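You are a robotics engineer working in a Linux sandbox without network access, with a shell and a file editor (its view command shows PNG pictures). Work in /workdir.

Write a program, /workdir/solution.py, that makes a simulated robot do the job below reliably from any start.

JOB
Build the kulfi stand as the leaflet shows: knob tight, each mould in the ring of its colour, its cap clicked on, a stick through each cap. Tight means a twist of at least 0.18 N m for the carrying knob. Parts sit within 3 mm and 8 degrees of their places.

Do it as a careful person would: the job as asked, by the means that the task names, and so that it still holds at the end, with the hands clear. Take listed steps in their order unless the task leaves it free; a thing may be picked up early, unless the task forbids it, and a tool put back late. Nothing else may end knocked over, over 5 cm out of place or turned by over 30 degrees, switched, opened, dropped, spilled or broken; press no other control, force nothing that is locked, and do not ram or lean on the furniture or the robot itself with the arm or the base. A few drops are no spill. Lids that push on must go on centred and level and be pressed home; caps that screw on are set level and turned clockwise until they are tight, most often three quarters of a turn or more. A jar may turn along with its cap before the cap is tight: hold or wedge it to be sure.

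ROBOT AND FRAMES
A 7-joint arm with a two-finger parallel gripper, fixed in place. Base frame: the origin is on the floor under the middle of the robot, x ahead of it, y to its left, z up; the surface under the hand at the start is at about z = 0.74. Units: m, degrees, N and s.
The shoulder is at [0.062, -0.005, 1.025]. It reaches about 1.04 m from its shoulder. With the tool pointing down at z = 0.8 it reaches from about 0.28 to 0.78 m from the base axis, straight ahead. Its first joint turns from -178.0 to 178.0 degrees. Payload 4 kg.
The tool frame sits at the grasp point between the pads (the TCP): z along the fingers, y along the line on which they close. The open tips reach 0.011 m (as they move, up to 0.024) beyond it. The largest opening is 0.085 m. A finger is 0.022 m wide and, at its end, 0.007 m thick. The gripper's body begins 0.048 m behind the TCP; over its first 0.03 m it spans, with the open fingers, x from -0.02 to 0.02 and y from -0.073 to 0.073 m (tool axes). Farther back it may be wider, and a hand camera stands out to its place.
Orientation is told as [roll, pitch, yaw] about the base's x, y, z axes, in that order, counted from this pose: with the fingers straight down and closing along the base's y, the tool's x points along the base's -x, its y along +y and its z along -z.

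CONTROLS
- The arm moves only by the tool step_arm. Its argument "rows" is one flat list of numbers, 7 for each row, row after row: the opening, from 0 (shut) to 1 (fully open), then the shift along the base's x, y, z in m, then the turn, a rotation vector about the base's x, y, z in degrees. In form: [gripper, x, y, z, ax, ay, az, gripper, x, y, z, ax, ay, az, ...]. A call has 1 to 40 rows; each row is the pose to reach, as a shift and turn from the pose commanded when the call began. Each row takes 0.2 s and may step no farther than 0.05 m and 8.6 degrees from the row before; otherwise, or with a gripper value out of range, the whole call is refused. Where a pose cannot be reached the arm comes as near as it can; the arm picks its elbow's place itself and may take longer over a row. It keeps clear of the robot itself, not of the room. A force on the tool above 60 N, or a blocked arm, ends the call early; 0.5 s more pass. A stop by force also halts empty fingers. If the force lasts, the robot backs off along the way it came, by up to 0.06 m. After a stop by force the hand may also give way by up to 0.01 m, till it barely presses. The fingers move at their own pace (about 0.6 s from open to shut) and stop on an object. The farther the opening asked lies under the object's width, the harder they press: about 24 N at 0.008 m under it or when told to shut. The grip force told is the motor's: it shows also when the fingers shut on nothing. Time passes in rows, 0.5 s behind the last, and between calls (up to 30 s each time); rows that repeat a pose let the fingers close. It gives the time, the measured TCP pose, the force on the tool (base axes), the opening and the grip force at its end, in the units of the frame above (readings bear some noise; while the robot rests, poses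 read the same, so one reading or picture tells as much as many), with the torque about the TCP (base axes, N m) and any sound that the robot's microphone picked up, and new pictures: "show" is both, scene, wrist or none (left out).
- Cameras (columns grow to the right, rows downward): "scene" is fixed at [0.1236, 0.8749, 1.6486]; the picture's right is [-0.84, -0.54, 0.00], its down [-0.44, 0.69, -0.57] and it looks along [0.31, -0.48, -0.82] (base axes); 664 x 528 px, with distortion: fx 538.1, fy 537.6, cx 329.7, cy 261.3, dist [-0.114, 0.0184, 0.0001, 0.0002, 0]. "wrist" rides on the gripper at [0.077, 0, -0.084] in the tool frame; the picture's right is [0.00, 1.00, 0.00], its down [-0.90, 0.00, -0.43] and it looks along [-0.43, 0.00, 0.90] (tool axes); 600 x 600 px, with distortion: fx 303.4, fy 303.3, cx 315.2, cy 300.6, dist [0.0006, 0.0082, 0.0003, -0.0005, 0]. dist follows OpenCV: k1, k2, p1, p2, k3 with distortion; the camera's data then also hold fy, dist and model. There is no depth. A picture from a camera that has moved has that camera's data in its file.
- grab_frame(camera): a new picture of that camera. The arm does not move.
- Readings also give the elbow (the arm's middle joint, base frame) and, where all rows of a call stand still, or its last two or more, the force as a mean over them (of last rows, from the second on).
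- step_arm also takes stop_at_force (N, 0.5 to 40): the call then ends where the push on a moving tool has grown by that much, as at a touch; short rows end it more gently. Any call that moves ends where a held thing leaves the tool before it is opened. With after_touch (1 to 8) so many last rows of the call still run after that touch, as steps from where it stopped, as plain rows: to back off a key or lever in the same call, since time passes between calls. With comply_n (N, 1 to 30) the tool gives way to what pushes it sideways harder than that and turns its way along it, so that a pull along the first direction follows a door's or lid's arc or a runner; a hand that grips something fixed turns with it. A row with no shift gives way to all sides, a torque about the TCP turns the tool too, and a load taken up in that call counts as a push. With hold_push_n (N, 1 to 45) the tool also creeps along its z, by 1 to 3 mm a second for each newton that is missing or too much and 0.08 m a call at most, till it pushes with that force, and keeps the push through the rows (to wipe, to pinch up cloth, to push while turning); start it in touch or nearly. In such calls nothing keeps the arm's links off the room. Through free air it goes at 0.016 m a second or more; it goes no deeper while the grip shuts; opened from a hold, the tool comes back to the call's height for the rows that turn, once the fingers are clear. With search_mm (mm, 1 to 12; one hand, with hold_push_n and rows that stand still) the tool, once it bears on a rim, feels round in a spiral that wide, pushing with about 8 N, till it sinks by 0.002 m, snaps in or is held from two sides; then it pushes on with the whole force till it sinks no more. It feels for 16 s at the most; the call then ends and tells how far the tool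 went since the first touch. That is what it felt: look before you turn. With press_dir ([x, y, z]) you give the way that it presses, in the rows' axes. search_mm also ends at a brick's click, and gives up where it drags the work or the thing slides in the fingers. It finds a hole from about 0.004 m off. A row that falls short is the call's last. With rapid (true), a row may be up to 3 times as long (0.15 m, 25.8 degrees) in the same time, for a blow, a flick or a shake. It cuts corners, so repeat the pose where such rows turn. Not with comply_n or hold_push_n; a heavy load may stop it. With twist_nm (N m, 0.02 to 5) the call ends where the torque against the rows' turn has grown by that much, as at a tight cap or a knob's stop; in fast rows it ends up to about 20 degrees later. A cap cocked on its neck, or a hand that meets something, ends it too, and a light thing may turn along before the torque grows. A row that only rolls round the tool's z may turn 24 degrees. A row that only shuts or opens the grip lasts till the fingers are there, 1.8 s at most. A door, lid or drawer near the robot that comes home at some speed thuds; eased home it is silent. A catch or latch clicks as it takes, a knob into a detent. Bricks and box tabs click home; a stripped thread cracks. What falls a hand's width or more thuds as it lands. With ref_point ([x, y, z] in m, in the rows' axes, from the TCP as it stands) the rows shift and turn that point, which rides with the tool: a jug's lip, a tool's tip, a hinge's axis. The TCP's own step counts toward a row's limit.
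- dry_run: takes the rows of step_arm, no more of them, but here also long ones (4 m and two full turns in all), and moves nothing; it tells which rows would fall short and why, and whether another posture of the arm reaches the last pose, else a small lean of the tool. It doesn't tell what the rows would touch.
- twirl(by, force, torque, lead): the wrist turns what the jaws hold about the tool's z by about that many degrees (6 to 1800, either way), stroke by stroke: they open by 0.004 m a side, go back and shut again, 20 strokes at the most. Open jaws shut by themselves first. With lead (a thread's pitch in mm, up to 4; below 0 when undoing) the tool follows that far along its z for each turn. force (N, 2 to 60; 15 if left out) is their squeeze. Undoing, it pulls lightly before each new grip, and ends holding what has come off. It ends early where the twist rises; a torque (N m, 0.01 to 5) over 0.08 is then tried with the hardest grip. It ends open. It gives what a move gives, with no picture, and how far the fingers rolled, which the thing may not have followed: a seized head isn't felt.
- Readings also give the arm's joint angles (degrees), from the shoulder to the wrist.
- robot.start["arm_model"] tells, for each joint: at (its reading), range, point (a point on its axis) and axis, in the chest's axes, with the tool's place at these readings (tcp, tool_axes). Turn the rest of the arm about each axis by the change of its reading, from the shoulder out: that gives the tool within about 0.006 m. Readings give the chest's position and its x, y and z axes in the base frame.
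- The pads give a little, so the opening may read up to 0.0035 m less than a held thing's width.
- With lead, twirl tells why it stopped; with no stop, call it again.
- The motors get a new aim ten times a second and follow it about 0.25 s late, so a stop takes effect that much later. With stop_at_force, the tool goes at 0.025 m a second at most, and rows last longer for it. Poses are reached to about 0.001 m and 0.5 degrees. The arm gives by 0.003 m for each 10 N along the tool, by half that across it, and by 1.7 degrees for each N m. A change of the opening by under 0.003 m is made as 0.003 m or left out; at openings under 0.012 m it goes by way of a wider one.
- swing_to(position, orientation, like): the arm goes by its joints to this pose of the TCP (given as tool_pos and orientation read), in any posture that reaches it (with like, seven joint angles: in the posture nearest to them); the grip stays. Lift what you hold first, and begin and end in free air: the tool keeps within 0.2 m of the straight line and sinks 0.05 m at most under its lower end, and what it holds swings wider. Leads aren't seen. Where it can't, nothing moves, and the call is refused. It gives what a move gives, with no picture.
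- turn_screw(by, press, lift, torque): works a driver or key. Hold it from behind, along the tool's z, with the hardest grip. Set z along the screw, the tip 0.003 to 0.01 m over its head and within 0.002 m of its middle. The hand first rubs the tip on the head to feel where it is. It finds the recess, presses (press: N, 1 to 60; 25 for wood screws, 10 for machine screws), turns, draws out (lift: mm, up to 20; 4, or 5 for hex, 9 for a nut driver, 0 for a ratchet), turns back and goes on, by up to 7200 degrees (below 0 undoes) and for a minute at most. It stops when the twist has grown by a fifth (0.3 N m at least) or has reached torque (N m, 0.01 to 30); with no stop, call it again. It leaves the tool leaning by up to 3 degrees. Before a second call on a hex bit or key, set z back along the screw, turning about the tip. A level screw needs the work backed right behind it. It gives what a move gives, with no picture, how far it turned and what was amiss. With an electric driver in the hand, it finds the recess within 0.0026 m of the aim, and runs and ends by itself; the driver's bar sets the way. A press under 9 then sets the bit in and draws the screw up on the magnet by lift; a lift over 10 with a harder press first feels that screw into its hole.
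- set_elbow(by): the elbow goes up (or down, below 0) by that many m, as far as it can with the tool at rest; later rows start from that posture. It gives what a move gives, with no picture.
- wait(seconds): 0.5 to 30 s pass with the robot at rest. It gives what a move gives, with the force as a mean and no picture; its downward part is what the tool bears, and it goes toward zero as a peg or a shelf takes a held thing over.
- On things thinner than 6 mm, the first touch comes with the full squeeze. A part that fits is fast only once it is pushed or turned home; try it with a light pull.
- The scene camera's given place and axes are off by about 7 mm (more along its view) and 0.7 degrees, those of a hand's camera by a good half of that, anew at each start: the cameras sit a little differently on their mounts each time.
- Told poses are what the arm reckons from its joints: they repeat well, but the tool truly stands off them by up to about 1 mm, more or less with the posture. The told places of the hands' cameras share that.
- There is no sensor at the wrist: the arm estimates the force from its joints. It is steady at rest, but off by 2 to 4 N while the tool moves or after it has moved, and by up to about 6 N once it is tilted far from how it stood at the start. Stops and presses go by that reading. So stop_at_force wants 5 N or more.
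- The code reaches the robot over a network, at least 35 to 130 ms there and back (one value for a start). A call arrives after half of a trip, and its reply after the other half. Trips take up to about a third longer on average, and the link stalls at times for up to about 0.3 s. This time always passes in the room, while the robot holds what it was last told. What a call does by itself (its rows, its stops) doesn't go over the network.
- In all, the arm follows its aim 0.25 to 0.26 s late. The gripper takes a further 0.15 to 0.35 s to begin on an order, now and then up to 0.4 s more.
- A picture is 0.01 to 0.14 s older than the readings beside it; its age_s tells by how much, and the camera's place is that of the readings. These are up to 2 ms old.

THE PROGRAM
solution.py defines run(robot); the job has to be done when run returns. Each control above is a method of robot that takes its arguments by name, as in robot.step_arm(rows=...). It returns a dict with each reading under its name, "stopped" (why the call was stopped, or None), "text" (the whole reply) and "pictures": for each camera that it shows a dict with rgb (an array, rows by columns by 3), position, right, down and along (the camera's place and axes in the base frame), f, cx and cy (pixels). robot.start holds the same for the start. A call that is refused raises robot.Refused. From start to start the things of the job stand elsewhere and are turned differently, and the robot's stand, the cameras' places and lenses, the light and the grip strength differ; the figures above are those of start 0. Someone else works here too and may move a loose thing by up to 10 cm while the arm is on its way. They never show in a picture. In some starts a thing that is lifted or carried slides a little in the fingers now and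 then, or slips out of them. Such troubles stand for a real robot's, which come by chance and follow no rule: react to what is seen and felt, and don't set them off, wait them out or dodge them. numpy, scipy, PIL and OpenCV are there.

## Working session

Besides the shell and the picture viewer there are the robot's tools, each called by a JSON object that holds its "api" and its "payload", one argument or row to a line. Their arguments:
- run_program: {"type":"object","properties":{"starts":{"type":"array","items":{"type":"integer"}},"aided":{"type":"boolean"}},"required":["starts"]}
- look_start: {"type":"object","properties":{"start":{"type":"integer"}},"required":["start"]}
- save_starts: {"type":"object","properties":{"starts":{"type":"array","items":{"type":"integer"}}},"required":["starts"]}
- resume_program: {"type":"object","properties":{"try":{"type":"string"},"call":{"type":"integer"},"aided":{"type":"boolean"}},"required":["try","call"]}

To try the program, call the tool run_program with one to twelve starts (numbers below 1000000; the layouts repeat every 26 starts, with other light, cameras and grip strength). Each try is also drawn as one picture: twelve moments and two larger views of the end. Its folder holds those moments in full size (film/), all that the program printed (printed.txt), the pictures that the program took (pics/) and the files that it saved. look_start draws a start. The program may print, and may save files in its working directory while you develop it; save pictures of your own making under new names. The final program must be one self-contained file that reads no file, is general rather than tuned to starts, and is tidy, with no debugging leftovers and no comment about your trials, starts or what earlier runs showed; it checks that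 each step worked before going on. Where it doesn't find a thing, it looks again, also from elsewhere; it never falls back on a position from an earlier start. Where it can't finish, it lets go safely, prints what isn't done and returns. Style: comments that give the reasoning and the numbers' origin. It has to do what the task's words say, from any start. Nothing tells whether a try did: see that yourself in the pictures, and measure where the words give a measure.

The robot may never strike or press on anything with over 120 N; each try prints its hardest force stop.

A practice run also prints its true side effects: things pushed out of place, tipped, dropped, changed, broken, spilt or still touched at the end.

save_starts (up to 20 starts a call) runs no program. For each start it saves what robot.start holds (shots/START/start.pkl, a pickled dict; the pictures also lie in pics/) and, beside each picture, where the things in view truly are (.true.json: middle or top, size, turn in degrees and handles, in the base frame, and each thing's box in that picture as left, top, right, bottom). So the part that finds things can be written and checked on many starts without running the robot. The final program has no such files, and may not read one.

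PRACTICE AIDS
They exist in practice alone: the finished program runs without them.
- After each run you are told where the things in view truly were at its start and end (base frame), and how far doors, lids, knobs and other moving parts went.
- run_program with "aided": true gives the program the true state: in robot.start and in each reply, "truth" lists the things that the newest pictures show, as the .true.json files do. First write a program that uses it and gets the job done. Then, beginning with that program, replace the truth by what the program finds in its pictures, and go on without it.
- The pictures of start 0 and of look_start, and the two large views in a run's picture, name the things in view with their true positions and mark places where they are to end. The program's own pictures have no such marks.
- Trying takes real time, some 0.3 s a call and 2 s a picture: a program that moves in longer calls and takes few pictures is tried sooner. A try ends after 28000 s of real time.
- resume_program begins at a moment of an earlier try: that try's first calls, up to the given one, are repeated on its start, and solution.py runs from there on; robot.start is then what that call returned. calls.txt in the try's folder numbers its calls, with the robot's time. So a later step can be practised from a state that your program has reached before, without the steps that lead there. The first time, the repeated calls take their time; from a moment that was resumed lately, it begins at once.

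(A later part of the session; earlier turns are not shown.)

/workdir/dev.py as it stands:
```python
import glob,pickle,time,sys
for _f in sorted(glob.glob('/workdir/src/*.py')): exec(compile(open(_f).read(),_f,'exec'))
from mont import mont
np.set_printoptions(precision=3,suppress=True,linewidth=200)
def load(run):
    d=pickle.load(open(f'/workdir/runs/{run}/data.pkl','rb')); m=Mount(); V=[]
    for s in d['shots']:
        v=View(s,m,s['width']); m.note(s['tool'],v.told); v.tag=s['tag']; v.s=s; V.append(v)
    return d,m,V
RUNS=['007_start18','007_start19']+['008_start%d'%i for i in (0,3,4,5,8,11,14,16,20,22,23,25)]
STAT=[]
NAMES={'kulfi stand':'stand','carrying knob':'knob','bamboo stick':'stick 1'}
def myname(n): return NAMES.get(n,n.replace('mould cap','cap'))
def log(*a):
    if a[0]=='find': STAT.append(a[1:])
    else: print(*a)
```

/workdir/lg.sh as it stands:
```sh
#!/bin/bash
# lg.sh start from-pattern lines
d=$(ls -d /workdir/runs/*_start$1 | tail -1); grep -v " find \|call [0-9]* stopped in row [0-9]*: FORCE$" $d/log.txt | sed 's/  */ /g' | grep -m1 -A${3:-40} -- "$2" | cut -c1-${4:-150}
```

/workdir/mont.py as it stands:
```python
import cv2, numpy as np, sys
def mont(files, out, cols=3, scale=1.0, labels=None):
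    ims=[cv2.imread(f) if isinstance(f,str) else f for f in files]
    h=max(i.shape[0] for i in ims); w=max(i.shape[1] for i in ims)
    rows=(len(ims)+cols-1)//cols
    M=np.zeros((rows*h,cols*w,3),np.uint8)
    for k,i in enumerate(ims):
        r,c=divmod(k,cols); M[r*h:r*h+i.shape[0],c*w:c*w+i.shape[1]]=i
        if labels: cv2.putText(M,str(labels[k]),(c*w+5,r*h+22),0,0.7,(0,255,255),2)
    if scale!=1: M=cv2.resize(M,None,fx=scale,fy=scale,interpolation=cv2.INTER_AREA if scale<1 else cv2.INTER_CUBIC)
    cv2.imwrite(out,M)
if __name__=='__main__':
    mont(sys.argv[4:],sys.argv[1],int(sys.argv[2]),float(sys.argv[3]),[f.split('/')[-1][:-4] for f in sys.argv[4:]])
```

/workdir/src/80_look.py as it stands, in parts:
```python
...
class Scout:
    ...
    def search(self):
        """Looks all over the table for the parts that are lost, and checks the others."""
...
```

```bash
cd /workdir && ./lg.sh 63 "== green cap" 75 170
```

```text
 785.4 == green cap final cost 2.9 slant 8 w 15/29 tcp [ 1. 0. 38.] call 355
 793.0 close pic 62 [ 0.3 -0.3 0.5 0. 0. 0. ] sup 0.78/0.78 seen 1.0 err [-0.5 -0.3 -0.3] tilt 0.0/0 0.97
 795.2 close pic 63 [-0. -0. 0.3 0. 0. 0. ] sup 0.71/0.71 seen 1.8 err [-0.6 -0.4 0.1] tilt 0.0/0 0.96
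 797.0 at grasp [-0.32 0.2 -0.8 ] F [ 1. -1.4 0.5]
 798.3 closed 14.0 28.4 F [ 0.9 -1.4 0.8]
 805.9 call 365 heard: thud|stopped in row 12: the held thing left the tool
 805.9 aim off 41.83 0.28 F [ 0.1 -2.1 -0.4]
 805.9 SETBACK the arm stopped short (stopped in row 12: the held thing left the tool; the commanded pose is now the measured one) F [ 0.1 -2.1 -0.4]
 809.6 around green cap F [ 0.3 -1.1 -2.2]
 822.1 == green cap final cost inf call 377
 822.1 SETBACK there is no way to grip the green cap F [ 0.3 -0.8 1. ]
 822.1 around green cap F [ 0.3 -0.8 1. ]
 840.5 == green cap REST cost 10.3 slant -142 w 48/62 tcp [ 6. 0. -12.] call 386
 850.6 close pic 72 [-0.1 0.3 0. 0. 0. 0. ] sup 0.62/0.64 seen 0.9 err [-0.5 0.7 -7.9] tilt 180.0/175 0.96
 852.7 close pic 73 [-0.1 -0.1 0.2 0. 0. 0. ] sup 0.65/0.65 seen 1.8 err [-0.6 0.6 -7.7] tilt 180.0/175 0.93
 854.7 at grasp [0.12 0.7 0.22] F [ 1.8 -1.3 3.5]
 856.1 closed 47.6 27.8 F [3. 0.6 4.5]
 874.8 held pic 74 [ -3.3 -0. -10.4 0.1 2.3 0. ] sup 0.71/0.24 seen 0.8 err [-0.5 -0.5 -0.6] tilt 92.6/86
 878.5 lowered -4.0 [-0.44 0.15 0.28] F [ 0.4 -2. 0.3]
 881.6 == green cap REST cost 4.1 slant -38 w 15/29 tcp [ 8. 0. 37.] call 401
 891.9 close pic 75 [-11.9 14.3 -0. 0. 0. -8.9] sup 0.13/0.01 seen 0.6 err [-19.8 -10.7 41.7] tilt 90.0/108 0.0
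 891.9 confirm green cap [0.02 0. ] pic 75 err [ -7.9 -25. 41.8] tilt 90.0/108
 891.9 SETBACK something has been moved F [-2.1 -2.1 -1.4]
 891.9 around green cap F [-2.1 -2.1 -1.4]
1017.5 == red cap final cost 2.7 slant 0 w 15/29 tcp [ 0. 0. 37.] call 465
1033.4 TRUTH moved green mould cap [0.422, -0.166, 0.722] [0.415, -0.164, 0.722] 108 pic 102
1033.4 close pic 102 [ 0.5 -0. 0.2 0. 0. 0. ] sup 0.77/0.77 seen 1.0 err [ 0.3 -0.3 0.2] tilt 0.0/0 0.99
1035.7 close pic 103 [-0. 0.1 -0.2 0. 0. 0. ] sup 0.71/0.71 seen 1.9 err [ 0.3 -0.2 0. ] tilt 0.0/0 0.99
1037.5 at grasp [ 0.61 -0.2 3.09] F [1.2 1.9 6. ]
1039.0 SETBACK the red cap is not in the fingers F [-0.2 0.5 8.9]
1041.4 call 474 stopped in row 2: the held thing left the tool
1043.7 around red cap F [ 0.2 -0.1 -1.1]
1049.0 TRUTH moved green mould cap [0.414, -0.164, 0.722] [0.408, -0.162, 0.722] 108 pic 104
1058.1 == red cap final cost 2.7 slant 0 w 15/29 tcp [ 0. 0. 37.] call 486
1066.7 TRUTH moved green mould cap [0.404, -0.161, 0.722] [0.4, -0.16, 0.722] 108 pic 108
1066.7 close pic 108 [ 0.2 -0.3 0.4 0. 0. 0. ] sup 0.79/0.79 seen 1.0 err [ 0.2 -0.5 -0.1] tilt 0.0/0 0.99
1068.8 close pic 109 [ 0. -0.2 -0.1 0. 0. 0. ] sup 0.68/0.68 seen 1.9 err [ 0.3 -0.7 -0.2] tilt 0.0/0 0.99
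1070.6 at grasp [0.05 0.45 3.24] F [ 0.5 -0.8 5.9]
1072.3 SETBACK the red cap is not in the fingers F [-1. -0.7 8.5]
1075.5 call 494 stopped in row 2: the held thing left the tool
1078.2 around red cap F [ 1.1 0.7 -0.4]
1083.4 TRUTH moved green mould cap [0.399, -0.16, 0.722] [0.392, -0.158, 0.722] 108 pic 110
1092.1 == red cap final cost 2.6 slant 0 w 15/29 tcp [ 0. 0. 37.] call 506
1100.7 TRUTH moved green mould cap [0.388, -0.157, 0.722] [0.384, -0.156, 0.722] 108 pic 114
1100.7 close pic 114 [ 0.1 -0.5 0.4 0. 0. 0. ] sup 0.80/0.80 seen 1.0 err [-0.4 0. -0.2] tilt 0.0/0 0.99
1102.8 close pic 115 [ 0. 0. -0.2 0. 0. 0. ] sup 0.73/0.73 seen 1.9 err [-0.4 0.1 -0.4] tilt 0.0/0 0.99
1104.6 at grasp [ 0.28 0. -0.39] F [-0.1 -0.4 1.1]
1106.0 closed 14.8 28.8 F [ 1. -1.2 1.7]
1115.5 TRUTH moved green mould cap [0.383, -0.156, 0.722] [0.377, -0.155, 0.722] 108 pic 116
1115.5 held pic 116 [-0.1 0. -0.2 -0. 0.2 0. ] sup 0.66/0.67 seen 0.7 err [-0.3 -0.6 0.3] tilt 0.1/0
1115.5 stand pic 116 [ 0.2 -0.4 -0. 0. 0. 0. ] sup 0.75/0.75 seen 3.8 err [-0.5 -0.8 -0. ] tilt 0.0/0
1115.5 carrier pic 116 [-0.1 -0. -0. 0. 0.4 0. ] sup 0.76/0.75 seen 0.3 err [-0.2 -0.4 -0.1] tilt 0.3/0
1120.5 held pic 117 [-0.2 0.1 -0.2 -0.2 0.2 0. ] sup 0.54/0.55 seen 0.7 err [ 0.5 -0.2 0.5] tilt 0.1/0
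1120.5 stand pic 117 [ 0. 0. -0.2 0. 0. 0. ] sup 0.73/0.73 seen 7.0 err [-0.5 -0.8 -0.2] tilt 0.0/0
1120.5 carrier pic 117 [-0. 0. -0. 0.1 0.1 0. ] sup 0.77/0.76 seen 0.4 err [-0.2 -0.4 -0.1] tilt 0.3/0
1125.3 lowered -5.0 [0.43 0.31 1.55] F [-0.6 -0.2 2.4]
1133.2 call 528 heard: snap
1133.2 z 113.2 F [-0.4 -0.3 22. ] T [-0.12 -0.15 -0.13] w 14.8 pressed [ 2.6 1.6 18.26]
1138.1 TRUTH moved green mould cap [0.375, -0.154, 0.722] [0.367, -0.152, 0.722] 108 pic 118
1138.1 stand pic 118 [ 0. 0.3 -0. 0. 0. -0.1] sup 0.72/0.72 seen 4.2 err [-0.5 -0.6 -0. ] tilt 0.0/0
1138.1 carrier pic 118 [ 0.1 0. -0.1 0.2 -0.3 0. ] sup 0.71/0.71 seen 0.9 err [ 0.6 0.4 -0.1] tilt 0.4/0
1138.1 placed pic 118 [-0.1 0. -0.1 0.1 -0. 0. ] sup 0.71/0.69 seen 0.9 err [0.3 0.3 0.2] tilt 0.5/0 0.2
1138.1 == yellow cap final cost 2.4 slant 0 w 15/29 tcp [ 0. 0. 37.] call 532
1147.8 TRUTH moved green mould cap [0.367, -0.152, 0.722] [0.363, -0.151, 0.722] 108 pic 119
1147.8 close pic 119 [-1. 0.7 0.1 0. 0. 0. ] sup 0.82/0.81 seen 1.0 err [ 0. -0.1 -0.6] tilt 0.0/0 0.99
1149.8 close pic 120 [ 0.2 -0.1 0.5 0. 0. 0. ] sup 0.77/0.77 seen 1.9 err [ 0.2 -0.1 -0.2] tilt 0.0/0 0.99
1151.6 at grasp [-0.33 -0.49 -0.49] F [ 1.2 -0.6 1.6]
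1153.0 closed 14.8 25.1 F [ 1.1 -0.7 1.6]
1163.2 TRUTH moved green mould cap [0.362, -0.151, 0.722] [0.355, -0.149, 0.722] 108 pic 121
1163.2 held pic 121 [ 0.1 0.4 -0. 0.5 0.1 0. ] sup 0.69/0.69 seen 0.7 err [-0.4 -0.1 0.2] tilt 0.5/0
1163.2 stand pic 121 [-0.3 0.2 -0.3 0. 0. -0. ] sup 0.73/0.72 seen 4.3 err [-0.8 -0.4 -0.3] tilt 0.0/0
1163.2 carrier pic 121 [-0.1 0.3 -0. 0.6 0.4 0. ] sup 0.75/0.73 seen 0.3 err [-0.2 0.5 -0.1] tilt 0.7/0
1168.2 held pic 122 [ 0.1 0.5 -0. 0.3 0. 0. ] sup 0.63/0.63 seen 0.7 err [ 0.4 -0.4 -0.8] tilt 0.2/1
1168.2 stand pic 122 [-0. -0. -0.4 0. 0. -0. ] sup 0.70/0.70 seen 8.2 err [-0.8 -0.4 -0.4] tilt 0.0/0
1168.2 carrier pic 122 [-0. -0. -0. -0.1 0.2 0. ] sup 0.73/0.73 seen 0.4 err [-0.3 0.4 -0.1] tilt 0.6/0
1173.3 lowered -5.0 [-0.16 0.27 0.82] F [ 1.1 -0.9 2. ]
```

View /workdir/runs/020_start63/film.png

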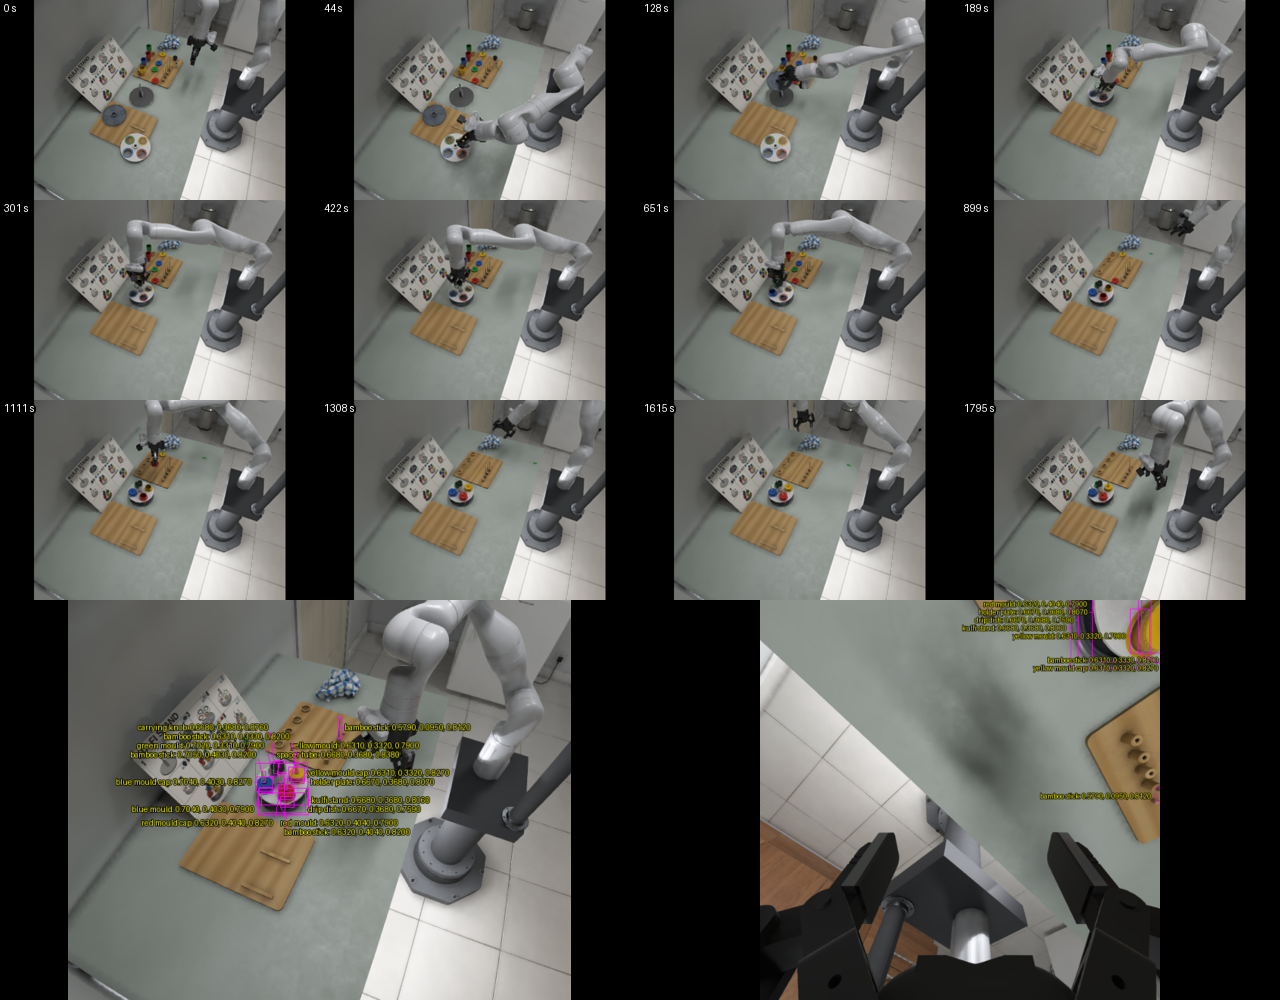

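```bash
cd /workdir && cat > t40.py <<'EOF'
import pickle,glob,sys,numpy as np
for d in sorted(glob.glob('runs/01[0-9]_start*')+glob.glob('runs/02*_start*')):
    try: D=pickle.load(open(d+'/dev.pkl','rb'))
    except Exception as e: continue
    last={}
    out=[]
    for v in D['views']:
        for t in v.get('truth') or []:
            if 'cap' in t['name']:
                held=v['held'] and v['held'][0].split()[0]==t['name'].split()[0] and 'cap' in v['held'][0]
                key=(round(t['centre'][2]/0.004),round(t['tilt']/6),bool(held))
                if last.get(t['name'],(0,))[0:3]!=key and (t['tilt']>30 or t['centre'][2]<.745):
                    out.append(f"{t['name'][0]}{v['n']}{'H' if held else ''}:z{t['centre'][2]*1000:.0f}/{t['tilt']}")
                last[t['name']]=key
    if out: print(d[5:],' '.join(out[:14]))
EOF
python t40.py; sed -n 468,476p runs/020_start63/calls.txt | cut -c1-250
```

```text
019_start37 r82:z760/180 r88H:z794/90 r89:z750/180 r101H:z793/90 r102:z713/109
019_start39 r63:z760/180 r69H:z795/112 r70:z714/110
019_start41 g119:z751/174 g125:z707/108 r154:z827/96 r160H:z791/91 r161:z764/90 r163:z750/180 r169H:z793/90 r170:z707/110 g178:z702/169 g180:z704/169 g182:z703/174 g183:z704/168 g185:z702/172 g186:z702/163
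019_start45 g70:z761/174 g80H:z793/88 g81:z718/103 g131:z718/105
019_start50 g67:z761/171 g77H:z793/93 g78:z713/109 g102:z711/169 g103:z709/157 g106:z710/157 g107:z709/158 g109:z710/158 g110:z709/159 g111:z711/161 g112:z709/159 g115:z710/158 g116:z709/159 g119:z710/157
020_start63 g64:z750/175 g74H:z797/86 g75:z722/108
468 1033.4 s step_arm
469 1034.9 s step_arm
470 1035.7 s step_arm
471 1037.5 s step_arm
472 1039.0 s step_arm
473 1040.0 s step_arm
474 1041.4 s step_arm
475 1042.5 s step_arm
476 1043.7 s step_arm
```

```bash
cd /workdir && cat src/55_search.py src/60_ground.py
```

```text
# ---------------------------------------------------------------- finding parts

PROBES = 48  # edge points in a template
SLANT_STEP = 4.0  # degrees between templates


@functools.cache
def templates(shape):
    """Edge points (from the middle) and tangents of the round pieces, for each angle between axis and sight.

    Also how much each template counts: one with more edges explains more of a picture.
    """
    rows, lengths = [], []
    for slant in np.radians(np.arange(SLANT_STEP / 2, 180, SLANT_STEP)):
        eye = shape.middle + 0.3 * np.array([np.sin(slant), 0, np.cos(slant)])
        points, across = shape.edges(eye, round_only=True)
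        chosen = np.linspace(0, len(points) - 1, PROBES).astype(int)
        rows.append([points[chosen] - shape.middle, unit(np.cross(across, points - eye))[chosen]])
        lengths.append(len(points))
    return np.array(rows, np.float32), np.array(lengths) / max(lengths)


def template_scores(part, views, middles, axes, slack):
    """For many guesses at once: how far the share of edges that are met within slack lies above chance."""
    table, worth = templates(part.shape)
    hits, counts = np.zeros(len(middles)), np.zeros(len(middles))
    for view, first in itertools.product(views, range(0, len(middles), 5000)):
        places = apply(inverse(view.camera), middles[first:first + 5000])
        shown = np.flatnonzero(pick(open_sight(view), view.pixels(places)) * (norm(places) < view.range))
        places, up = places[shown], axes[first + shown] @ view.camera[:3, :3]
        side = unit(np.cross(places, up))
        slants = (np.degrees(np.arccos(np.clip(-(unit(places) * up).sum(1), -0.9999, 1))) / SLANT_STEP).astype(int)
        frames = np.stack([np.cross(side, up), side, up], 1).astype(np.float32)
        points, tangents = (table[slants] @ frames[:, None]).swapaxes(0, 1)
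        points += places[:, None].astype(np.float32)
        pixels = view.pixels(points)
        along = tangents[..., :2] * points[..., 2:] - points[..., :2] * tangents[..., 2:]
        ways = np.round(np.arctan2(along[..., 0], -along[..., 1]) * (EDGE_WAYS / np.pi)).astype(int) % EDGE_WAYS
        cell = cells(view.rgb, pixels)
        allowed = 1.2 + slack * view.focal[0] / places[:, 2:]
        hit = np.maximum(1 - (edge_gaps(view)[(ways, *cell)] / (4 * allowed)) ** 2, 0)
        if part.plain:
            hit *= np.where(paint_gaps(view, part.paints[0])[cell] < allowed + 1, 1, 0.3)
        seen = open_sight(view)[cell]
        hits[first + shown] += ((hit - CHANCE) * seen).sum(1) * worth[slants]
        counts[first + shown] += seen.sum(1)
    return hits / np.maximum(counts + 0.3 * PROBES, 1.8 * PROBES)  # one view alone proves little


def resting_axes(shape):
    """Where a loose part's axis may point: it stands, is propped on an edge, is upside down or lies."""
    def cone(tilt, count):
        return [turn(towards(way), tilt) @ Z for way in np.arange(count) * 360 / count]
    if shape is STICK:
        return [Z] + cone(90, 90)[:45]
    if shape is SPACER:
        return [Z] + cone(90, 20)[:10]
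    if shape.radius > 50 * MM:
        return [Z] + (cone(9, 6) + cone(20, 10) if shape is not STAND else [])
    return [Z, -Z] + (cone(22, 6) + cone(160, 6) + cone(90, 12) if shape is CAP else cone(85, 20))


def likely_places(part, views, places):
    """Those of the places where most views that look there show the part's paints."""
    votes, counts = np.zeros(len(places)), np.zeros(len(places))
    for view in views:
        local = apply(inverse(view.camera), places).astype(np.float32)
        cell = cells(view.rgb, view.pixels(local))
        seen = open_sight(view)[cell] * (norm(local) < view.range)
        near = [paint_gaps(view, paint)[cell] * local[:, 2] / view.focal[0] < part.paint_gap for paint in part.paints]
        votes += seen * (np.mean(near, axis=0) > 0.7)
        counts += seen
    return places[(votes >= 2) & (votes > 0.6 * counts)]


def vacant(places, others):
    """Which places no known part takes up. A stick is so thin that guesses 1 cm off may still mean that stick."""
    free = np.ones(len(places), bool)
    for other in others:
        free &= other.shape.distance(apply(inverse(other.pose), places)) > (10 if other.shape is STICK else 2) * MM
    return free


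def strongest(middles, scores, count, apart):
    """Indices of the best guesses that lie apart from each other."""
    left, chosen = np.argsort(-scores), []
    while len(left) and len(chosen) < count:
        chosen.append(left[0])
        left = left[norm(middles[left] - middles[left[0]]) > apart]
    return chosen


def rough_poses(part, views, region, others, count, axes=None, highest=TABLE_Z + 20 * MM):
    """The best guesses at the part's pose, with its underside between the table and highest.

    Every place and way of resting is scored; the best are then jittered and scored ever more strictly.
    """
    shape, rng = part.shape, np.random.default_rng(0)
    step = 6 * MM if shape.radius > 50 * MM else 4 * MM if part.plain else 3 * MM
    axes = np.array(resting_axes(shape) if axes is None else axes)
    depths = -((shape.surface - shape.middle) @ np.c_[norm(axes[:, :2]), 0 * axes[:, 2], axes[:, 2]].T).min(0)
    levels = np.arange(TABLE_Z + depths.min(), highest + depths.max(), 5 * MM)
    resting = (levels[:, None] - depths > TABLE_Z - 3 * MM) & (levels[:, None] - depths < highest)
    middles, ups = [np.zeros((0, 3))], [np.zeros((0, 3))]
    for z, fitting in zip(levels[resting.any(1)], resting[resting.any(1)]):
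        places = likely_places(part, views, region.grid(step, z).reshape(-1, 3))
        places = places[vacant(places, others)]
        middles.append(np.repeat(places, fitting.sum(), axis=0))
        ups.append(np.tile(axes[fitting], (len(places), 1)))
    middles, ups = np.vstack(middles), np.vstack(ups)
    scores = template_scores(part, views, middles, ups, step)
    chosen = strongest(middles, scores, 8 * count + 8, 1.2 * step)
    middles, ups, scores = middles[chosen], ups[chosen], scores[chosen]
    for size in step * np.array([0.8, 0.6, 0.45, 0.3, 0.2]) if chosen else ():
        jitter = rng.normal(0, 0.7 * size, (2, len(middles), 60, 3)) * (np.arange(60) > 0)[:, None]
        middles, ups = middles[:, None] + jitter[0], unit(ups[:, None] + 1.5 * jitter[1] / shape.bound)
        scores = template_scores(part, views, middles.reshape(-1, 3), ups.reshape(-1, 3), size).reshape(-1, 60)
        best = np.arange(len(scores)), scores.argmax(1)
        middles, ups, scores = middles[best], ups[best], scores[best] * vacant(middles[best], others)
    return [(pose(middles[i] - shape.height / 2 * ups[i], shortest_turn(Z, ups[i])), scores[i])
            for i in strongest(middles, scores, count, 12 * MM)]


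class Region:
    """A rectangle of the table: a level frame and the half sizes along its x and y."""

    def __init__(self, frame, half):
        self.frame, self.half = frame, np.array(half)

    def grid(self, step, z):
        x, y = np.meshgrid(*[np.arange(-half, half + step / 2, step) for half in self.half], indexing="ij")
        return apply(self.frame, np.stack([x, y, np.full_like(x, z - self.frame[2, 3])], -1))

    def holds(self, point):
        return (np.abs(apply(inverse(self.frame), point)[:2]) < self.half).all()

    def grown(self, by):
        return Region(self.frame, self.half + by)


def best_spin(part, views, others):
    """The pose turned about its axis so that square sides, dimples and coloured rings lie where they show."""
    def score(frame):
        matches = [Match.of_part(part.at(frame), view, 2, others) for view in views]
        return sum((match.support(1.2) - CHANCE).sum() for match in matches)

    def turned(frame, angles):
        return [frame @ pose(axes=turn(Z, angle)) for angle in angles]

    best = max(turned(part.pose, range(0, 90, 4)), key=score)
    if part.shape is PLATE:
        best = max(turned(best, range(0, 360, 90)), key=lambda frame: paint_share(part.at(frame), views, others))
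    return best


def paint_share(part, views, others=()):
    """How much of what should have the part's paint does."""
    if part.shape is PLATE:
        patches = [(colour, loop(24.7 * MM, 5 * MM, False, np.array(at) * MM)[0])
                   for colour, at in zip(COLOURS, RING_PLACES)]
    elif part.shape is SPACER:  # its side mirrors what is around, but its ends are grey
        patches = [("grey", loop(7.2 * MM, SPACER.height * (part.pose[2, 2] > 0), False)[0])]
    elif part.shape is STAND:
        patches = [("grey", loop(50 * MM, 10 * MM, False)[0])]
    else:
        patches = [(part.paints[-1], part.shape.middle + 0.75 * (part.shape.surface[::5] - part.shape.middle))]
    found = [np.zeros(0)]
    for view, (paint, points) in itertools.product(views, patches):
        points = apply(part.pose, points)
        found.append(pick(paint_gaps(view, paint), view.project(points[in_sight(view, points, others)])) <= 1)
    return np.concatenate(found).sum() / (sum(map(len, found)) + 1)


def showing(part, views, count=6):
    """The nearest views that show some of the part."""
    points = apply(part.pose, part.shape.surface[::len(part.shape.surface) // 30])
    views = [view for view in views if norm(view.eye - part.middle) < view.range and in_sight(view, points).mean() > 0.3]
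    return sorted(views, key=lambda view: norm(view.eye - part.middle))[:count]


def settle(part, views, others):
    """The close fit of a loose part. What is nearly level is taken as level, unless a tilt fits clearly better."""
    spin = 4 * part.shape.keyed
    if stands_in_holder(part):
        part = part.at(pose([*part.middle[:2], BOARD_Z]))
        part = Fit(part, views, (4, 4, 0, 0, 0, 0), [*others, holder_of(part)], wide=True).part
        return Fit(part, views, (2, 2, 0.3, 1, 1, 0), [*others, holder_of(part)])
    free = Fit(part, views, (3, 3, 3, 4, 4, spin), others, axes=part.pose[:3, :3])
    lying = abs(free.part.tilt - 90) < 3.5  # a stick with one end on a board slopes by more
    if 12 < free.part.tilt < 168 and not lying:
        return free
    axis = free.pose[:3, 2]
    level = turned_about(free.pose, free.part.middle, shortest_turn(axis, unit(axis * (1 - Z if lying else Z))))
    flat = Fit(part.at(level), views, (3, 3, 3, 0, 0, 4 if lying else spin), others)
    return flat if flat.support > free.support - 0.04 else free


def hole_brightness(cap, views):
    """How bright the pictures are at the upper end of the cap's hole, which ought to be dark."""
    end = apply(cap.pose, CAP.height * Z * (cap.tilt < 90))
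    return np.mean([sample(smooth(view), view.project(end)).max() for view in views])


def holds_up(fit, views, others):
    """Real parts have over half of their edges met, and most of their paint."""
    return fit.support > 0.45 and fit.seen > 1.3 and paint_share(fit.part, views, others) > 0.55


def find(part, views, region, others, **search):
    """The pose of the best guess that holds up in a close fit, or None."""
    for frame, score in rough_poses(part, views, region, others, 4, **search):
        guess = part.at(frame)
        near = showing(guess, views)
        if score < 0.1 or len(near) < 2:
            continue
        guesses = [guess]
        if part.shape.keyed:
            guess = Fit(guess, near, (3, 3, 3, 3, 3, 0), others).part
            guesses = [guess.at(best_spin(guess, near[:4], others))]
        elif part.shape is CAP:  # its body, 11 mm high, looks much the same either way up
            guesses.append(guess.at(frame @ pose(11 * MM * Z, turn(X, 180))))
        fit = min((settle(guess, near, others) for guess in guesses), key=lambda fit: hole_brightness(fit.part, near))
        log('find', part.name, score, fit.support, paint_share(fit.part, near, others), fit.seen, fit.part)
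        if holds_up(fit, near, others) and vacant([fit.part.middle], others)[0]:
            return fit.pose
    return None


def find_on_carrier(part, views, others):
    """The pose of a part that was let go over its seat, and has slid home or caught on a gate; or None."""
    fits = []
    for height in (0, *part.gates):
        guess = part.at(shifted(seat_of(part), height * Z))
        near = showing(guess, views, 4)
        if len(near) > 1:
            guess = guess.at(best_spin(guess, near, others)) if part.shape.keyed else guess
            fit = track(guess, near, (1, 1, 1, 1, 1, 3 * part.shape.keyed), (1.5, 1.5, 3, 4, 4, 0), others)
            fits += [fit] * bool(holds_up(fit, near, others))
    return max(fits, key=lambda fit: fit.support).pose if fits else None
# ---------------------------------------------------------------- the table and what else is on it

CELL = 5 * MM


def seen_as(views, points, mask_of, parts=()):
    """For each point, how many views show it within the mask, and how many show it at all."""
    hits, counts = np.zeros(len(points)), np.zeros(len(points))
    for view in views:
        free = blanked(open_sight(view), view, parts)
        cell = cells(view.rgb, view.project(points))
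        hits += free[cell] * mask_of(view)[cell]
        counts += free[cell]
    return hits, counts


def wooden(view):
    return paint_gaps(view, "wood") < 0


@cached
def bare(view):
    """Where the table shows. It is some 4 % greener than the leaflet, the steel and the floor."""
    red, green, blue = np.moveaxis(cv2.GaussianBlur(balanced(view), (0, 0), 2.5), 2, 0)
    mask = (np.abs(green - 0.7 * red - 0.3 * blue) < 0.025 * green) & (np.abs(red - blue) < 0.07 * green)
    return cv2.morphologyEx(np.uint8(mask), cv2.MORPH_OPEN, np.ones((7, 7), np.uint8)) > 0


def patches(mask, least):
    """The cells, as (column, row), of each patch in the mask that is larger than least square metres."""
    labels, count = ndimage.label(ndimage.binary_opening(mask, np.ones((5, 5))))
    found = [np.argwhere(labels.T == label + 1).astype(np.int32) for label in range(count)]
    return [patch for patch in found if len(patch) * CELL ** 2 > least]


def board_cells(views, grid, parts=()):
    """The cells of a level grid that lie on a board: a rectangle of wood within the table's outline."""
    def mostly(mask_of, share):
        hits, counts = seen_as(views, grid.reshape(-1, 3), mask_of, parts)
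        return (hits > share * counts).reshape(grid.shape[:2])

    table, boards = patches(mostly(bare, 0.3), 0.05), np.zeros(grid.shape[:2], np.uint8)
    for patch in patches(ndimage.binary_closing(mostly(wooden, 0.45), iterations=2), 0.005) if table else ():
        if cv2.pointPolygonTest(cv2.convexHull(np.vstack(table)), patch.mean(0), True) * CELL > 0.03:
            cv2.fillConvexPoly(boards, np.round(cv2.boxPoints(cv2.minAreaRect(patch))).astype(np.int32), 1)
    return boards > 0


def work_area(views, kin):
    """The rectangle round the two boards, its x pointing away from the robot; None if no board shows."""
    grid = Region(pose([*kin.shoulder[:2], TABLE_Z]), (1.05, 1.05)).grid(CELL, BOARD_Z)
    boards = grid[board_cells(views, grid) & (norm(grid[..., :2] - kin.shoulder[:2]) > 0.28)]
    if not len(boards):
        return None
    middle, sides, angle = cv2.minAreaRect(boards[:, :2].astype(np.float32))
    away = kin.azimuth(middle) + wrap(angle + 90 * (sides[0] > sides[1]) - kin.azimuth(middle), 180)
    return Region(pose([*middle, TABLE_Z], turn(Z, away)), np.sort(sides) / 2)


class Ground:
    """Heights of all that is not a part of the job: bare table, boards, and clutter such as leaflet and cloth."""

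    STEEPEST = 1.45  # the leaflet leans back at 53 degrees

    def __init__(self, views, region, parts):
        self.region = region
        grid = region.grid(CELL, TABLE_Z)
        size = grid.shape[:2]
        table, shown = (count.reshape(size) for count in seen_as(views, grid.reshape(-1, 3), bare, parts))
        boards = board_cells(views, region.grid(CELL, BOARD_Z), parts)
        self.bare = (table > 0.15 * shown) & ~boards
        self.heights = np.where(boards, BOARD_Z, TABLE_Z)

        # Clutter rises from its near edge, up to the lowest line of sight that passes over it on to the table.
        clutter = ndimage.binary_opening((shown > 0) & ~self.bare & ~boards & ~self.under(parts), np.ones((5, 5)))
        clutter = ndimage.binary_closing(clutter, np.ones((7, 7))) & (np.cumsum(self.bare, axis=0) > 10)
        row = np.indices(size)[0]
        rise = (self.STEEPEST * CELL * (row - 0.5 - np.maximum.accumulate(row * ~clutter)))[clutter]
        for height in np.arange(0.30, 0.015, -0.01):
            passed, _ = seen_as(views, grid[clutter] + height * Z, bare)
            rise = np.where((passed > 0) | (height == 0.30), np.minimum(rise, height), rise)
        self.heights[clutter] += rise
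        grid[..., 2] = self.heights
        self.grid, self.boards, self.clutter = grid, grid[boards], grid[clutter]

    def cell(self, point):
        index = np.round((apply(inverse(self.region.frame), point)[..., :2] + self.region.half) / CELL).astype(int)
        return tuple(np.moveaxis(np.clip(index, 0, np.array(self.bare.shape) - 1), -1, 0))

    def under(self, parts):
        covered = np.zeros_like(self.bare)
        for part in parts:
            covered[self.cell(apply(part.pose, part.shape.surface))] = True
        return covered
```

```bash
cd /workdir; wc -l e1.py e2.py dev.py mock.py; ./lg.sh 41 "== green cap" 22 150; grep -B3 -h "lowered" runs/019_start{37,39,41,45,50}/log.txt | grep -A1 "tilt \(8\|9\|11\)[0-9]\.[0-9]/" | grep lowered
```

```text
  138 e1.py
  292 e2.py
   16 dev.py
   20 mock.py
  466 total
1171.0 == green cap final cost 2.7 slant 4 w 15/29 tcp [ 0. 0. 38.] call 496
1179.2 close pic 117 [-0.6 0.8 0.3 0. 0. 0. ] sup 0.78/0.80 seen 1.0 err [-0. 1.5 -1.3] tilt 0.0/0 0.99
1181.4 close pic 118 [0.3 0.2 0.6 0. 0. 0. ] sup 0.70/0.70 seen 1.8 err [ 0.3 1.6 -0.6] tilt 0.0/0 0.99
1183.3 at grasp [-0.55 -0.44 -0.38] F [-0.1 -2.5 0. ]
1184.9 closed 14.8 36.7 F [-0.1 -2.6 0. ]
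1192.9 DROP green cap [0.73 0.22 0.95]
1192.9 SETBACK dev drop F [ 0.4 -0.9 1.2]
1197.3 around green cap F [-0.3 -2.3 0.5]
1210.4 == green cap REST cost 9.3 slant -135 w 48/62 tcp [ 9. 0. -7.] call 519
1218.5 close pic 123 [ 0.3 -0.6 0.1 0. 0. 0. ] sup 0.74/0.73 seen 1.0 err [ 0.5 1. -1.2] tilt 180.0/174 0.99
1220.8 close pic 124 [-0.2 -0.2 0.2 0. 0. 0. ] sup 0.73/0.73 seen 2.0 err [ 0.3 0.8 -1. ] tilt 180.0/174 0.98
1223.0 at grasp [ 0.33 0.1 -0.41] F [-2.6 -1.7 0.3]
1224.5 closed 47.6 40.6 F [-2.6 -1.8 0.7]
1236.6 call 528 stopped in row 39: the held thing left the tool
1236.6 aim off 16.65 0.19 F [-3.4 -2.8 0.1]
1236.6 SETBACK the arm stopped short (stopped in row 39: the held thing left the tool; the commanded pose is now the measured one) F [-3.4 -2.8 0.1]
1241.4 around green cap F [-3.2 -1.9 -0.2]
1377.5 == red cap final cost 2.4 slant 0 w 15/29 tcp [ 0. 0. 37.] call 598
1396.1 TRUTH moved green mould cap [0.425, 0.198, 0.707] [0.43, 0.264, 0.707] 108 pic 152
1396.1 close pic 152 [ 0.2 -0.1 0.5 0. 0. 0. ] sup 0.76/0.77 seen 1.0 err [-0.4 0.9 0.3] tilt 0.0/0 0.99
1398.3 TRUTH moved green mould cap [0.43, 0.264, 0.707] [0.431, 0.272, 0.707] 108 pic 153
1398.3 close pic 153 [ 0.1 -0. 0.2 0. 0. 0. ] sup 0.71/0.70 seen 1.9 err [-0.4 0.9 0.5] tilt 0.0/0 0.99
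1400.2 at grasp [ 0.07 -0.37 -0.04] F [ 0.5 -0.8 0.8]
```

```bash
cd /workdir && cat > t41.py <<'EOF'
import pickle,glob,sys,re,numpy as np
N={'knob':'carrying knob','stick':'bamboo stick'}
tot=0
for d in sorted(glob.glob('runs/0*_start*')):
    try: D=pickle.load(open(d+'/dev.pkl','rb')); L=open(d+'/log.txt').read().split('\n')
    except Exception as e: continue
    tot+=1
    cur=None;out=[];drop=-99
    for i,l in enumerate(L):
        if '==' in l: cur=l.split('== ')[1].split(' final')[0].split(' REST')[0]
        if ' closed ' in l: t0=float(l.split()[0])
        if 'left the tool' in l and ' call ' in l and not any('DROP' in x or 'not in the fingers' in x for x in L[max(i-2,0):i+3]):
            c=int(re.search(r'call (\d+)',l)[1]); nm=N.get(cur.split()[0],cur.replace('cap','mould cap'))
            T=[t for v in D['views'] if v.get('call',0)>c for t in v.get('truth') or [] if t['name']==nm and (nm!='bamboo stick' or t['tilt']>10)][:1]
            nxt=[x for x in L[i:] if '==' in x][:4]
            out.append(f"{cur[:12]} -> {T and (T[0]['centre'][2],T[0]['tilt'])} then "+' '.join(re.search(r'(final|REST) cost \S+',x)[0].replace(' cost ','') for x in nxt if cur[:6] in x))
    if out: print(d[5:],' | '.join(out))
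print(tot)
EOF
python t41.py; cat t30.py | head -40; cat dev.py
```

```text
009_start0 drip dish -> [] then 
009_start4 drip dish -> [] then 
010_start0 knob -> (0.883, 0) then final0.9 final1.0 final1.0 final1.0
010_start1 drip dish -> (0.759, 0) then  | knob -> (0.909, 8) then final1.0 final1.0 final1.0 final1.0
013_start0 knob -> (0.882, 0) then final1.0 | blue mould -> (0.761, 91) then REST4.6 REST4.6 REST4.6 REST4.6
013_start4 knob -> (0.887, 4) then 
015_start12 knob -> (0.876, 0) then  | knob -> (0.876, 0) then  | green cap -> (0.75, 0) then final2.6
015_start4 drip dish -> (0.759, 0) then final4.9 | spacer tube -> (0.771, 0) then final2.0 | stick for th -> (0.753, 90) then finalinf finalinf finalinf final0.6
018_start1 holder plate -> (0.767, 5) then final1.8
018_start25 knob -> (0.756, 180) then REST9.0 REST2.9 final0.9
018_start4 stick for th -> (0.751, 97) then final6.1
018_start6 red mould -> (0.771, 91) then final3.8 final1.0 | red mould -> (0.786, 0) then final1.0
019_start29 holder plate -> (0.763, 10) then final2.1 final2.1 final1.7
019_start37 red cap -> (0.76, 180) then REST9.6 REST4.0 REST9.1
019_start41 spacer tube -> (0.758, 90) then final4.6 final4.6 final4.6 final4.6 | green cap -> (0.707, 108) then  | yellow cap -> (0.76, 0) then final2.4
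020_start63 green cap -> (0.75, 175) then finalinf REST10.3 REST4.1
47
from rv import *
R=Run('015_start11'); n=R.d['views'][10]['n']; S=R.scene(n); K=R.K
print(n, K.shoulder,K.upper,K.fore,K.hand)
for v in R.d['views']:
    if v['poses'][1] is not None: S.by['drip dish'].pose=v['poses'][1]; break
else:
    for t in sum([v['truth'] for v in R.d['views'][:10]],[]):
        if t['name']=='drip dish': print(t); break
for p in S.parts:
    if p.pose is not None: print(p.name,p.middle,round(K.radius(p.middle),3))
d=S.by['drip dish']
if d.pose is None:
    d.pose=find(d,[R.view(i) for i in range(1,11)],S.area.grown(.2),S.others(d)); print(d.pose)
P=Planner(S,K)
room=Room(S,[d],d); roomg=Room(S,[d])
for (zone,slant,place,spin),starts in grasps(d).items():
    tool=pose(axes=turn(Z,spin))@pose(pad_places(zone,slant)[0][place],tool_axes(0,slant))
    for c,st in starts:
        s=P.strain(st@tool,45*MM)
        if K.margin(st@tool)>-25 and K.joints(st@tool)[3]>1: print(slant,spin,place,round(c,2),s,K.joints(st@tool).round(),round(K.margin(st@tool)),round(K.margin(shifted(st@tool,.045*Z))),round(room.of_hand(st@tool,.034)/MM,1),[round(P.strain(g@tool,.13),1) for _,g in P.seats(d)])
import glob,pickle,time,sys
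for _f in sorted(glob.glob('/workdir/src/*.py')): exec(compile(open(_f).read(),_f,'exec'))
from mont import mont
np.set_printoptions(precision=3,suppress=True,linewidth=200)
def load(run):
    d=pickle.load(open(f'/workdir/runs/{run}/data.pkl','rb')); m=Mount(); V=[]
    for s in d['shots']:
        v=View(s,m,s['width']); m.note(s['tool'],v.told); v.tag=s['tag']; v.s=s; V.append(v)
    return d,m,V
RUNS=['007_start18','007_start19']+['008_start%d'%i for i in (0,3,4,5,8,11,14,16,20,22,23,25)]
STAT=[]
NAMES={'kulfi stand':'stand','carrying knob':'knob','bamboo stick':'stick 1'}
def myname(n): return NAMES.get(n,n.replace('mould cap','cap'))
def log(*a):
    if a[0]=='find': STAT.append(a[1:])
    else: print(*a)
```

```bash
cd /workdir && ./lg.sh 41 "== spacer" 60 140 | grep -v "TRUTH\|confirm" | head -44; grep "TRUTH" runs/019_start41/log.txt | head -8 | cut -c1-130
```

```text
 228.8 == spacer tube final cost 1.6 slant 4 w 18/32 tcp [-1. 0. 39.] call 87
 238.5 close pic 27 [0.1 0.3 0. 0. 0. 0. ] sup 0.79/0.79 seen 1.0 err [0.1 0.7 0.4] tilt 0.0/0 0.95
 240.9 close pic 28 [-0.1 -0. -0.5 0. 0. 0. ] sup 0.74/0.74 seen 2.0 err [ 0.1 0.7 -0.1] tilt 0.0/0 0.95
 243.8 at grasp [0.04 0.74 0.25] F [-1.6 -3.1 0.2]
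 245.5 closed 17.2 37.5 F [-0.7 -3.1 2.6]
 249.8 call 96 heard: thud|stopped in row 6: the held thing left the tool
 249.8 aim off 360.34 16.81 F [-1.7 -0.5 0.7]
 249.8 SETBACK the arm stopped short (stopped in row 6: the held thing left the tool; the commanded pose is now the measured one) F [-1.7 -0
 254.3 around spacer tube F [-1.4 -1.2 0.8]
 267.4 == spacer tube final cost 4.6 slant 60 w 18/32 tcp [-21. 0. 35.] call 108
 278.2 close pic 33 [-2.7 -0. -0.4 0. 0. 0.7] sup 0.68/0.52 seen 1.0 err [-2.7 0.4 -2.2] tilt 90.0/90 0.95
 280.6 close pic 34 [ 0.4 -0. 0.6 0. 0. 0.1] sup 0.63/0.63 seen 2.0 err [-2.2 0.4 -1.6] tilt 90.0/90 0.98
 283.1 at grasp [1.06 1.03 4.86] F [0.8 2.4 1.9]
 284.2 SETBACK the fingers met something on the way to the spacer tube F [-1.8 -2.2 1.9]
 284.2 around spacer tube F [-1.8 -2.2 1.9]
 301.4 aim off 2.3 0.5 F [ 0.5 -1.1 -0.6]
 302.3 == spacer tube final cost 4.6 slant 60 w 18/32 tcp [-21. 0. 35.] call 124
 313.6 close pic 39 [-2.6 -0.3 -0.5 0. 0. 0.8] sup 0.67/0.55 seen 1.0 err [-2.9 1. -2.3] tilt 90.0/90 0.48
 315.8 close pic 40 [ 0.3 -0. 0.3 0. 0. -0.1] sup 0.64/0.64 seen 2.0 err [-2.6 0.9 -2. ] tilt 90.0/90 0.27
 318.2 at grasp [1.34 1.02 6.17] F [ 0. -0.3 1.6]
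 319.2 SETBACK the fingers met something on the way to the spacer tube F [-0.7 0.4 0.6]
 319.2 around spacer tube F [-0.7 0.4 0.6]
 337.2 == spacer tube final cost 4.6 slant 60 w 18/32 tcp [-21. 0. 35.] call 140
 348.4 close pic 45 [-2.5 -0.4 -0.7 0. 0. 1. ] sup 0.64/0.53 seen 1.0 err [-2.8 0.9 -2.1] tilt 90.0/90 0.48
 350.8 close pic 46 [ 0.5 0.1 0.5 0. 0. -0.1] sup 0.61/0.61 seen 2.0 err [-2.3 1. -1.6] tilt 90.0/90 0.22
 353.1 at grasp [0.39 0. 7.26] F [0.8 0.4 2.1]
 354.1 SETBACK the fingers met something on the way to the spacer tube F [-2.3 -0.3 -1.3]
 354.1 around spacer tube F [-2.3 -0.3 -1.3]
 365.3 aim off 1.88 0.22 F [-3.3 -1.5 0.2]
 372.2 == spacer tube final cost 4.6 slant 60 w 18/32 tcp [-21. 0. 35.] call 156
 383.4 close pic 51 [-2.7 -0. -0.5 0. 0. 0.9] sup 0.69/0.53 seen 1.0 err [-3.1 1.2 -2.3] tilt 90.0/90 0.52
 385.7 close pic 52 [ 0.6 -0. 0.6 0. 0. 0.1] sup 0.63/0.63 seen 2.0 err [-2.5 1.1 -1.7] tilt 90.0/90 0.32
 388.0 at grasp [1.1 1.73 5.8 ] F [1. 1.3 2.1]
 389.1 SETBACK the fingers met something on the way to the spacer tube F [-1.5 -0.4 0.7]
 389.1 around spacer tube F [-1.5 -0.4 0.7]
 396.5 aim off 1.68 0.11 F [-2.1 -1.5 -0.7]
 407.2 == spacer tube final cost 4.6 slant 60 w 18/32 tcp [-21. 0. 35.] call 172
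 418.9 close pic 57 [-2.8 -0.3 -0.4 0. 0. 0.7] sup 0.69/0.50 seen 1.0 err [-2.2 0.8 -2.2] tilt 90.0/90 0.38
 421.1 close pic 58 [ 0.5 -0. 0.5 0. 0. -0.1] sup 0.65/0.65 seen 2.0 err [-1.7 0.8 -1.7] tilt 90.0/90 0.2
 423.8 at grasp [2.15 1.74 5.16] F [-1.3 1.2 3.7]
 424.9 SETBACK the fingers met something on the way to the spacer tube F [-0.3 -1.4 1. ]
 424.9 around spacer tube F [-0.3 -1.4 1. ]
 432.4 aim off 2.66 0.61 F [-1. -2.8 -0.5]
 443.2 == spacer tube final cost 4.5 slant 60 w 18/32 tcp [-21. 0. 35.] call 188
 473.0    TRUTH moved red mould [0.764, -0.034, 0.786] [0.761, -0.038, 0.786] 0 pic 65
 473.0    TRUTH moved yellow mould [0.764, 0.106, 0.786] [0.761, 0.102, 0.786] 0 pic 65
 473.0    TRUTH moved blue mould [0.764, 0.036, 0.786] [0.761, 0.033, 0.786] 0 pic 65
 473.0    TRUTH moved carrying knob [0.533, 0.033, 0.766] [0.53, 0.029, 0.766] 0 pic 65
 473.0    TRUTH moved red mould cap [0.647, 0.126, 0.76] [0.645, 0.122, 0.76] 0 pic 65
 473.0    TRUTH moved yellow mould cap [0.679, -0.104, 0.76] [0.676, -0.108, 0.76] 0 pic 65
 473.0    TRUTH moved green mould cap [0.679, 0.036, 0.76] [0.676, 0.032, 0.76] 0 pic 65
1396.1    TRUTH moved green mould cap [0.425, 0.198, 0.707] [0.43, 0.264, 0.707] 108 pic 152
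```

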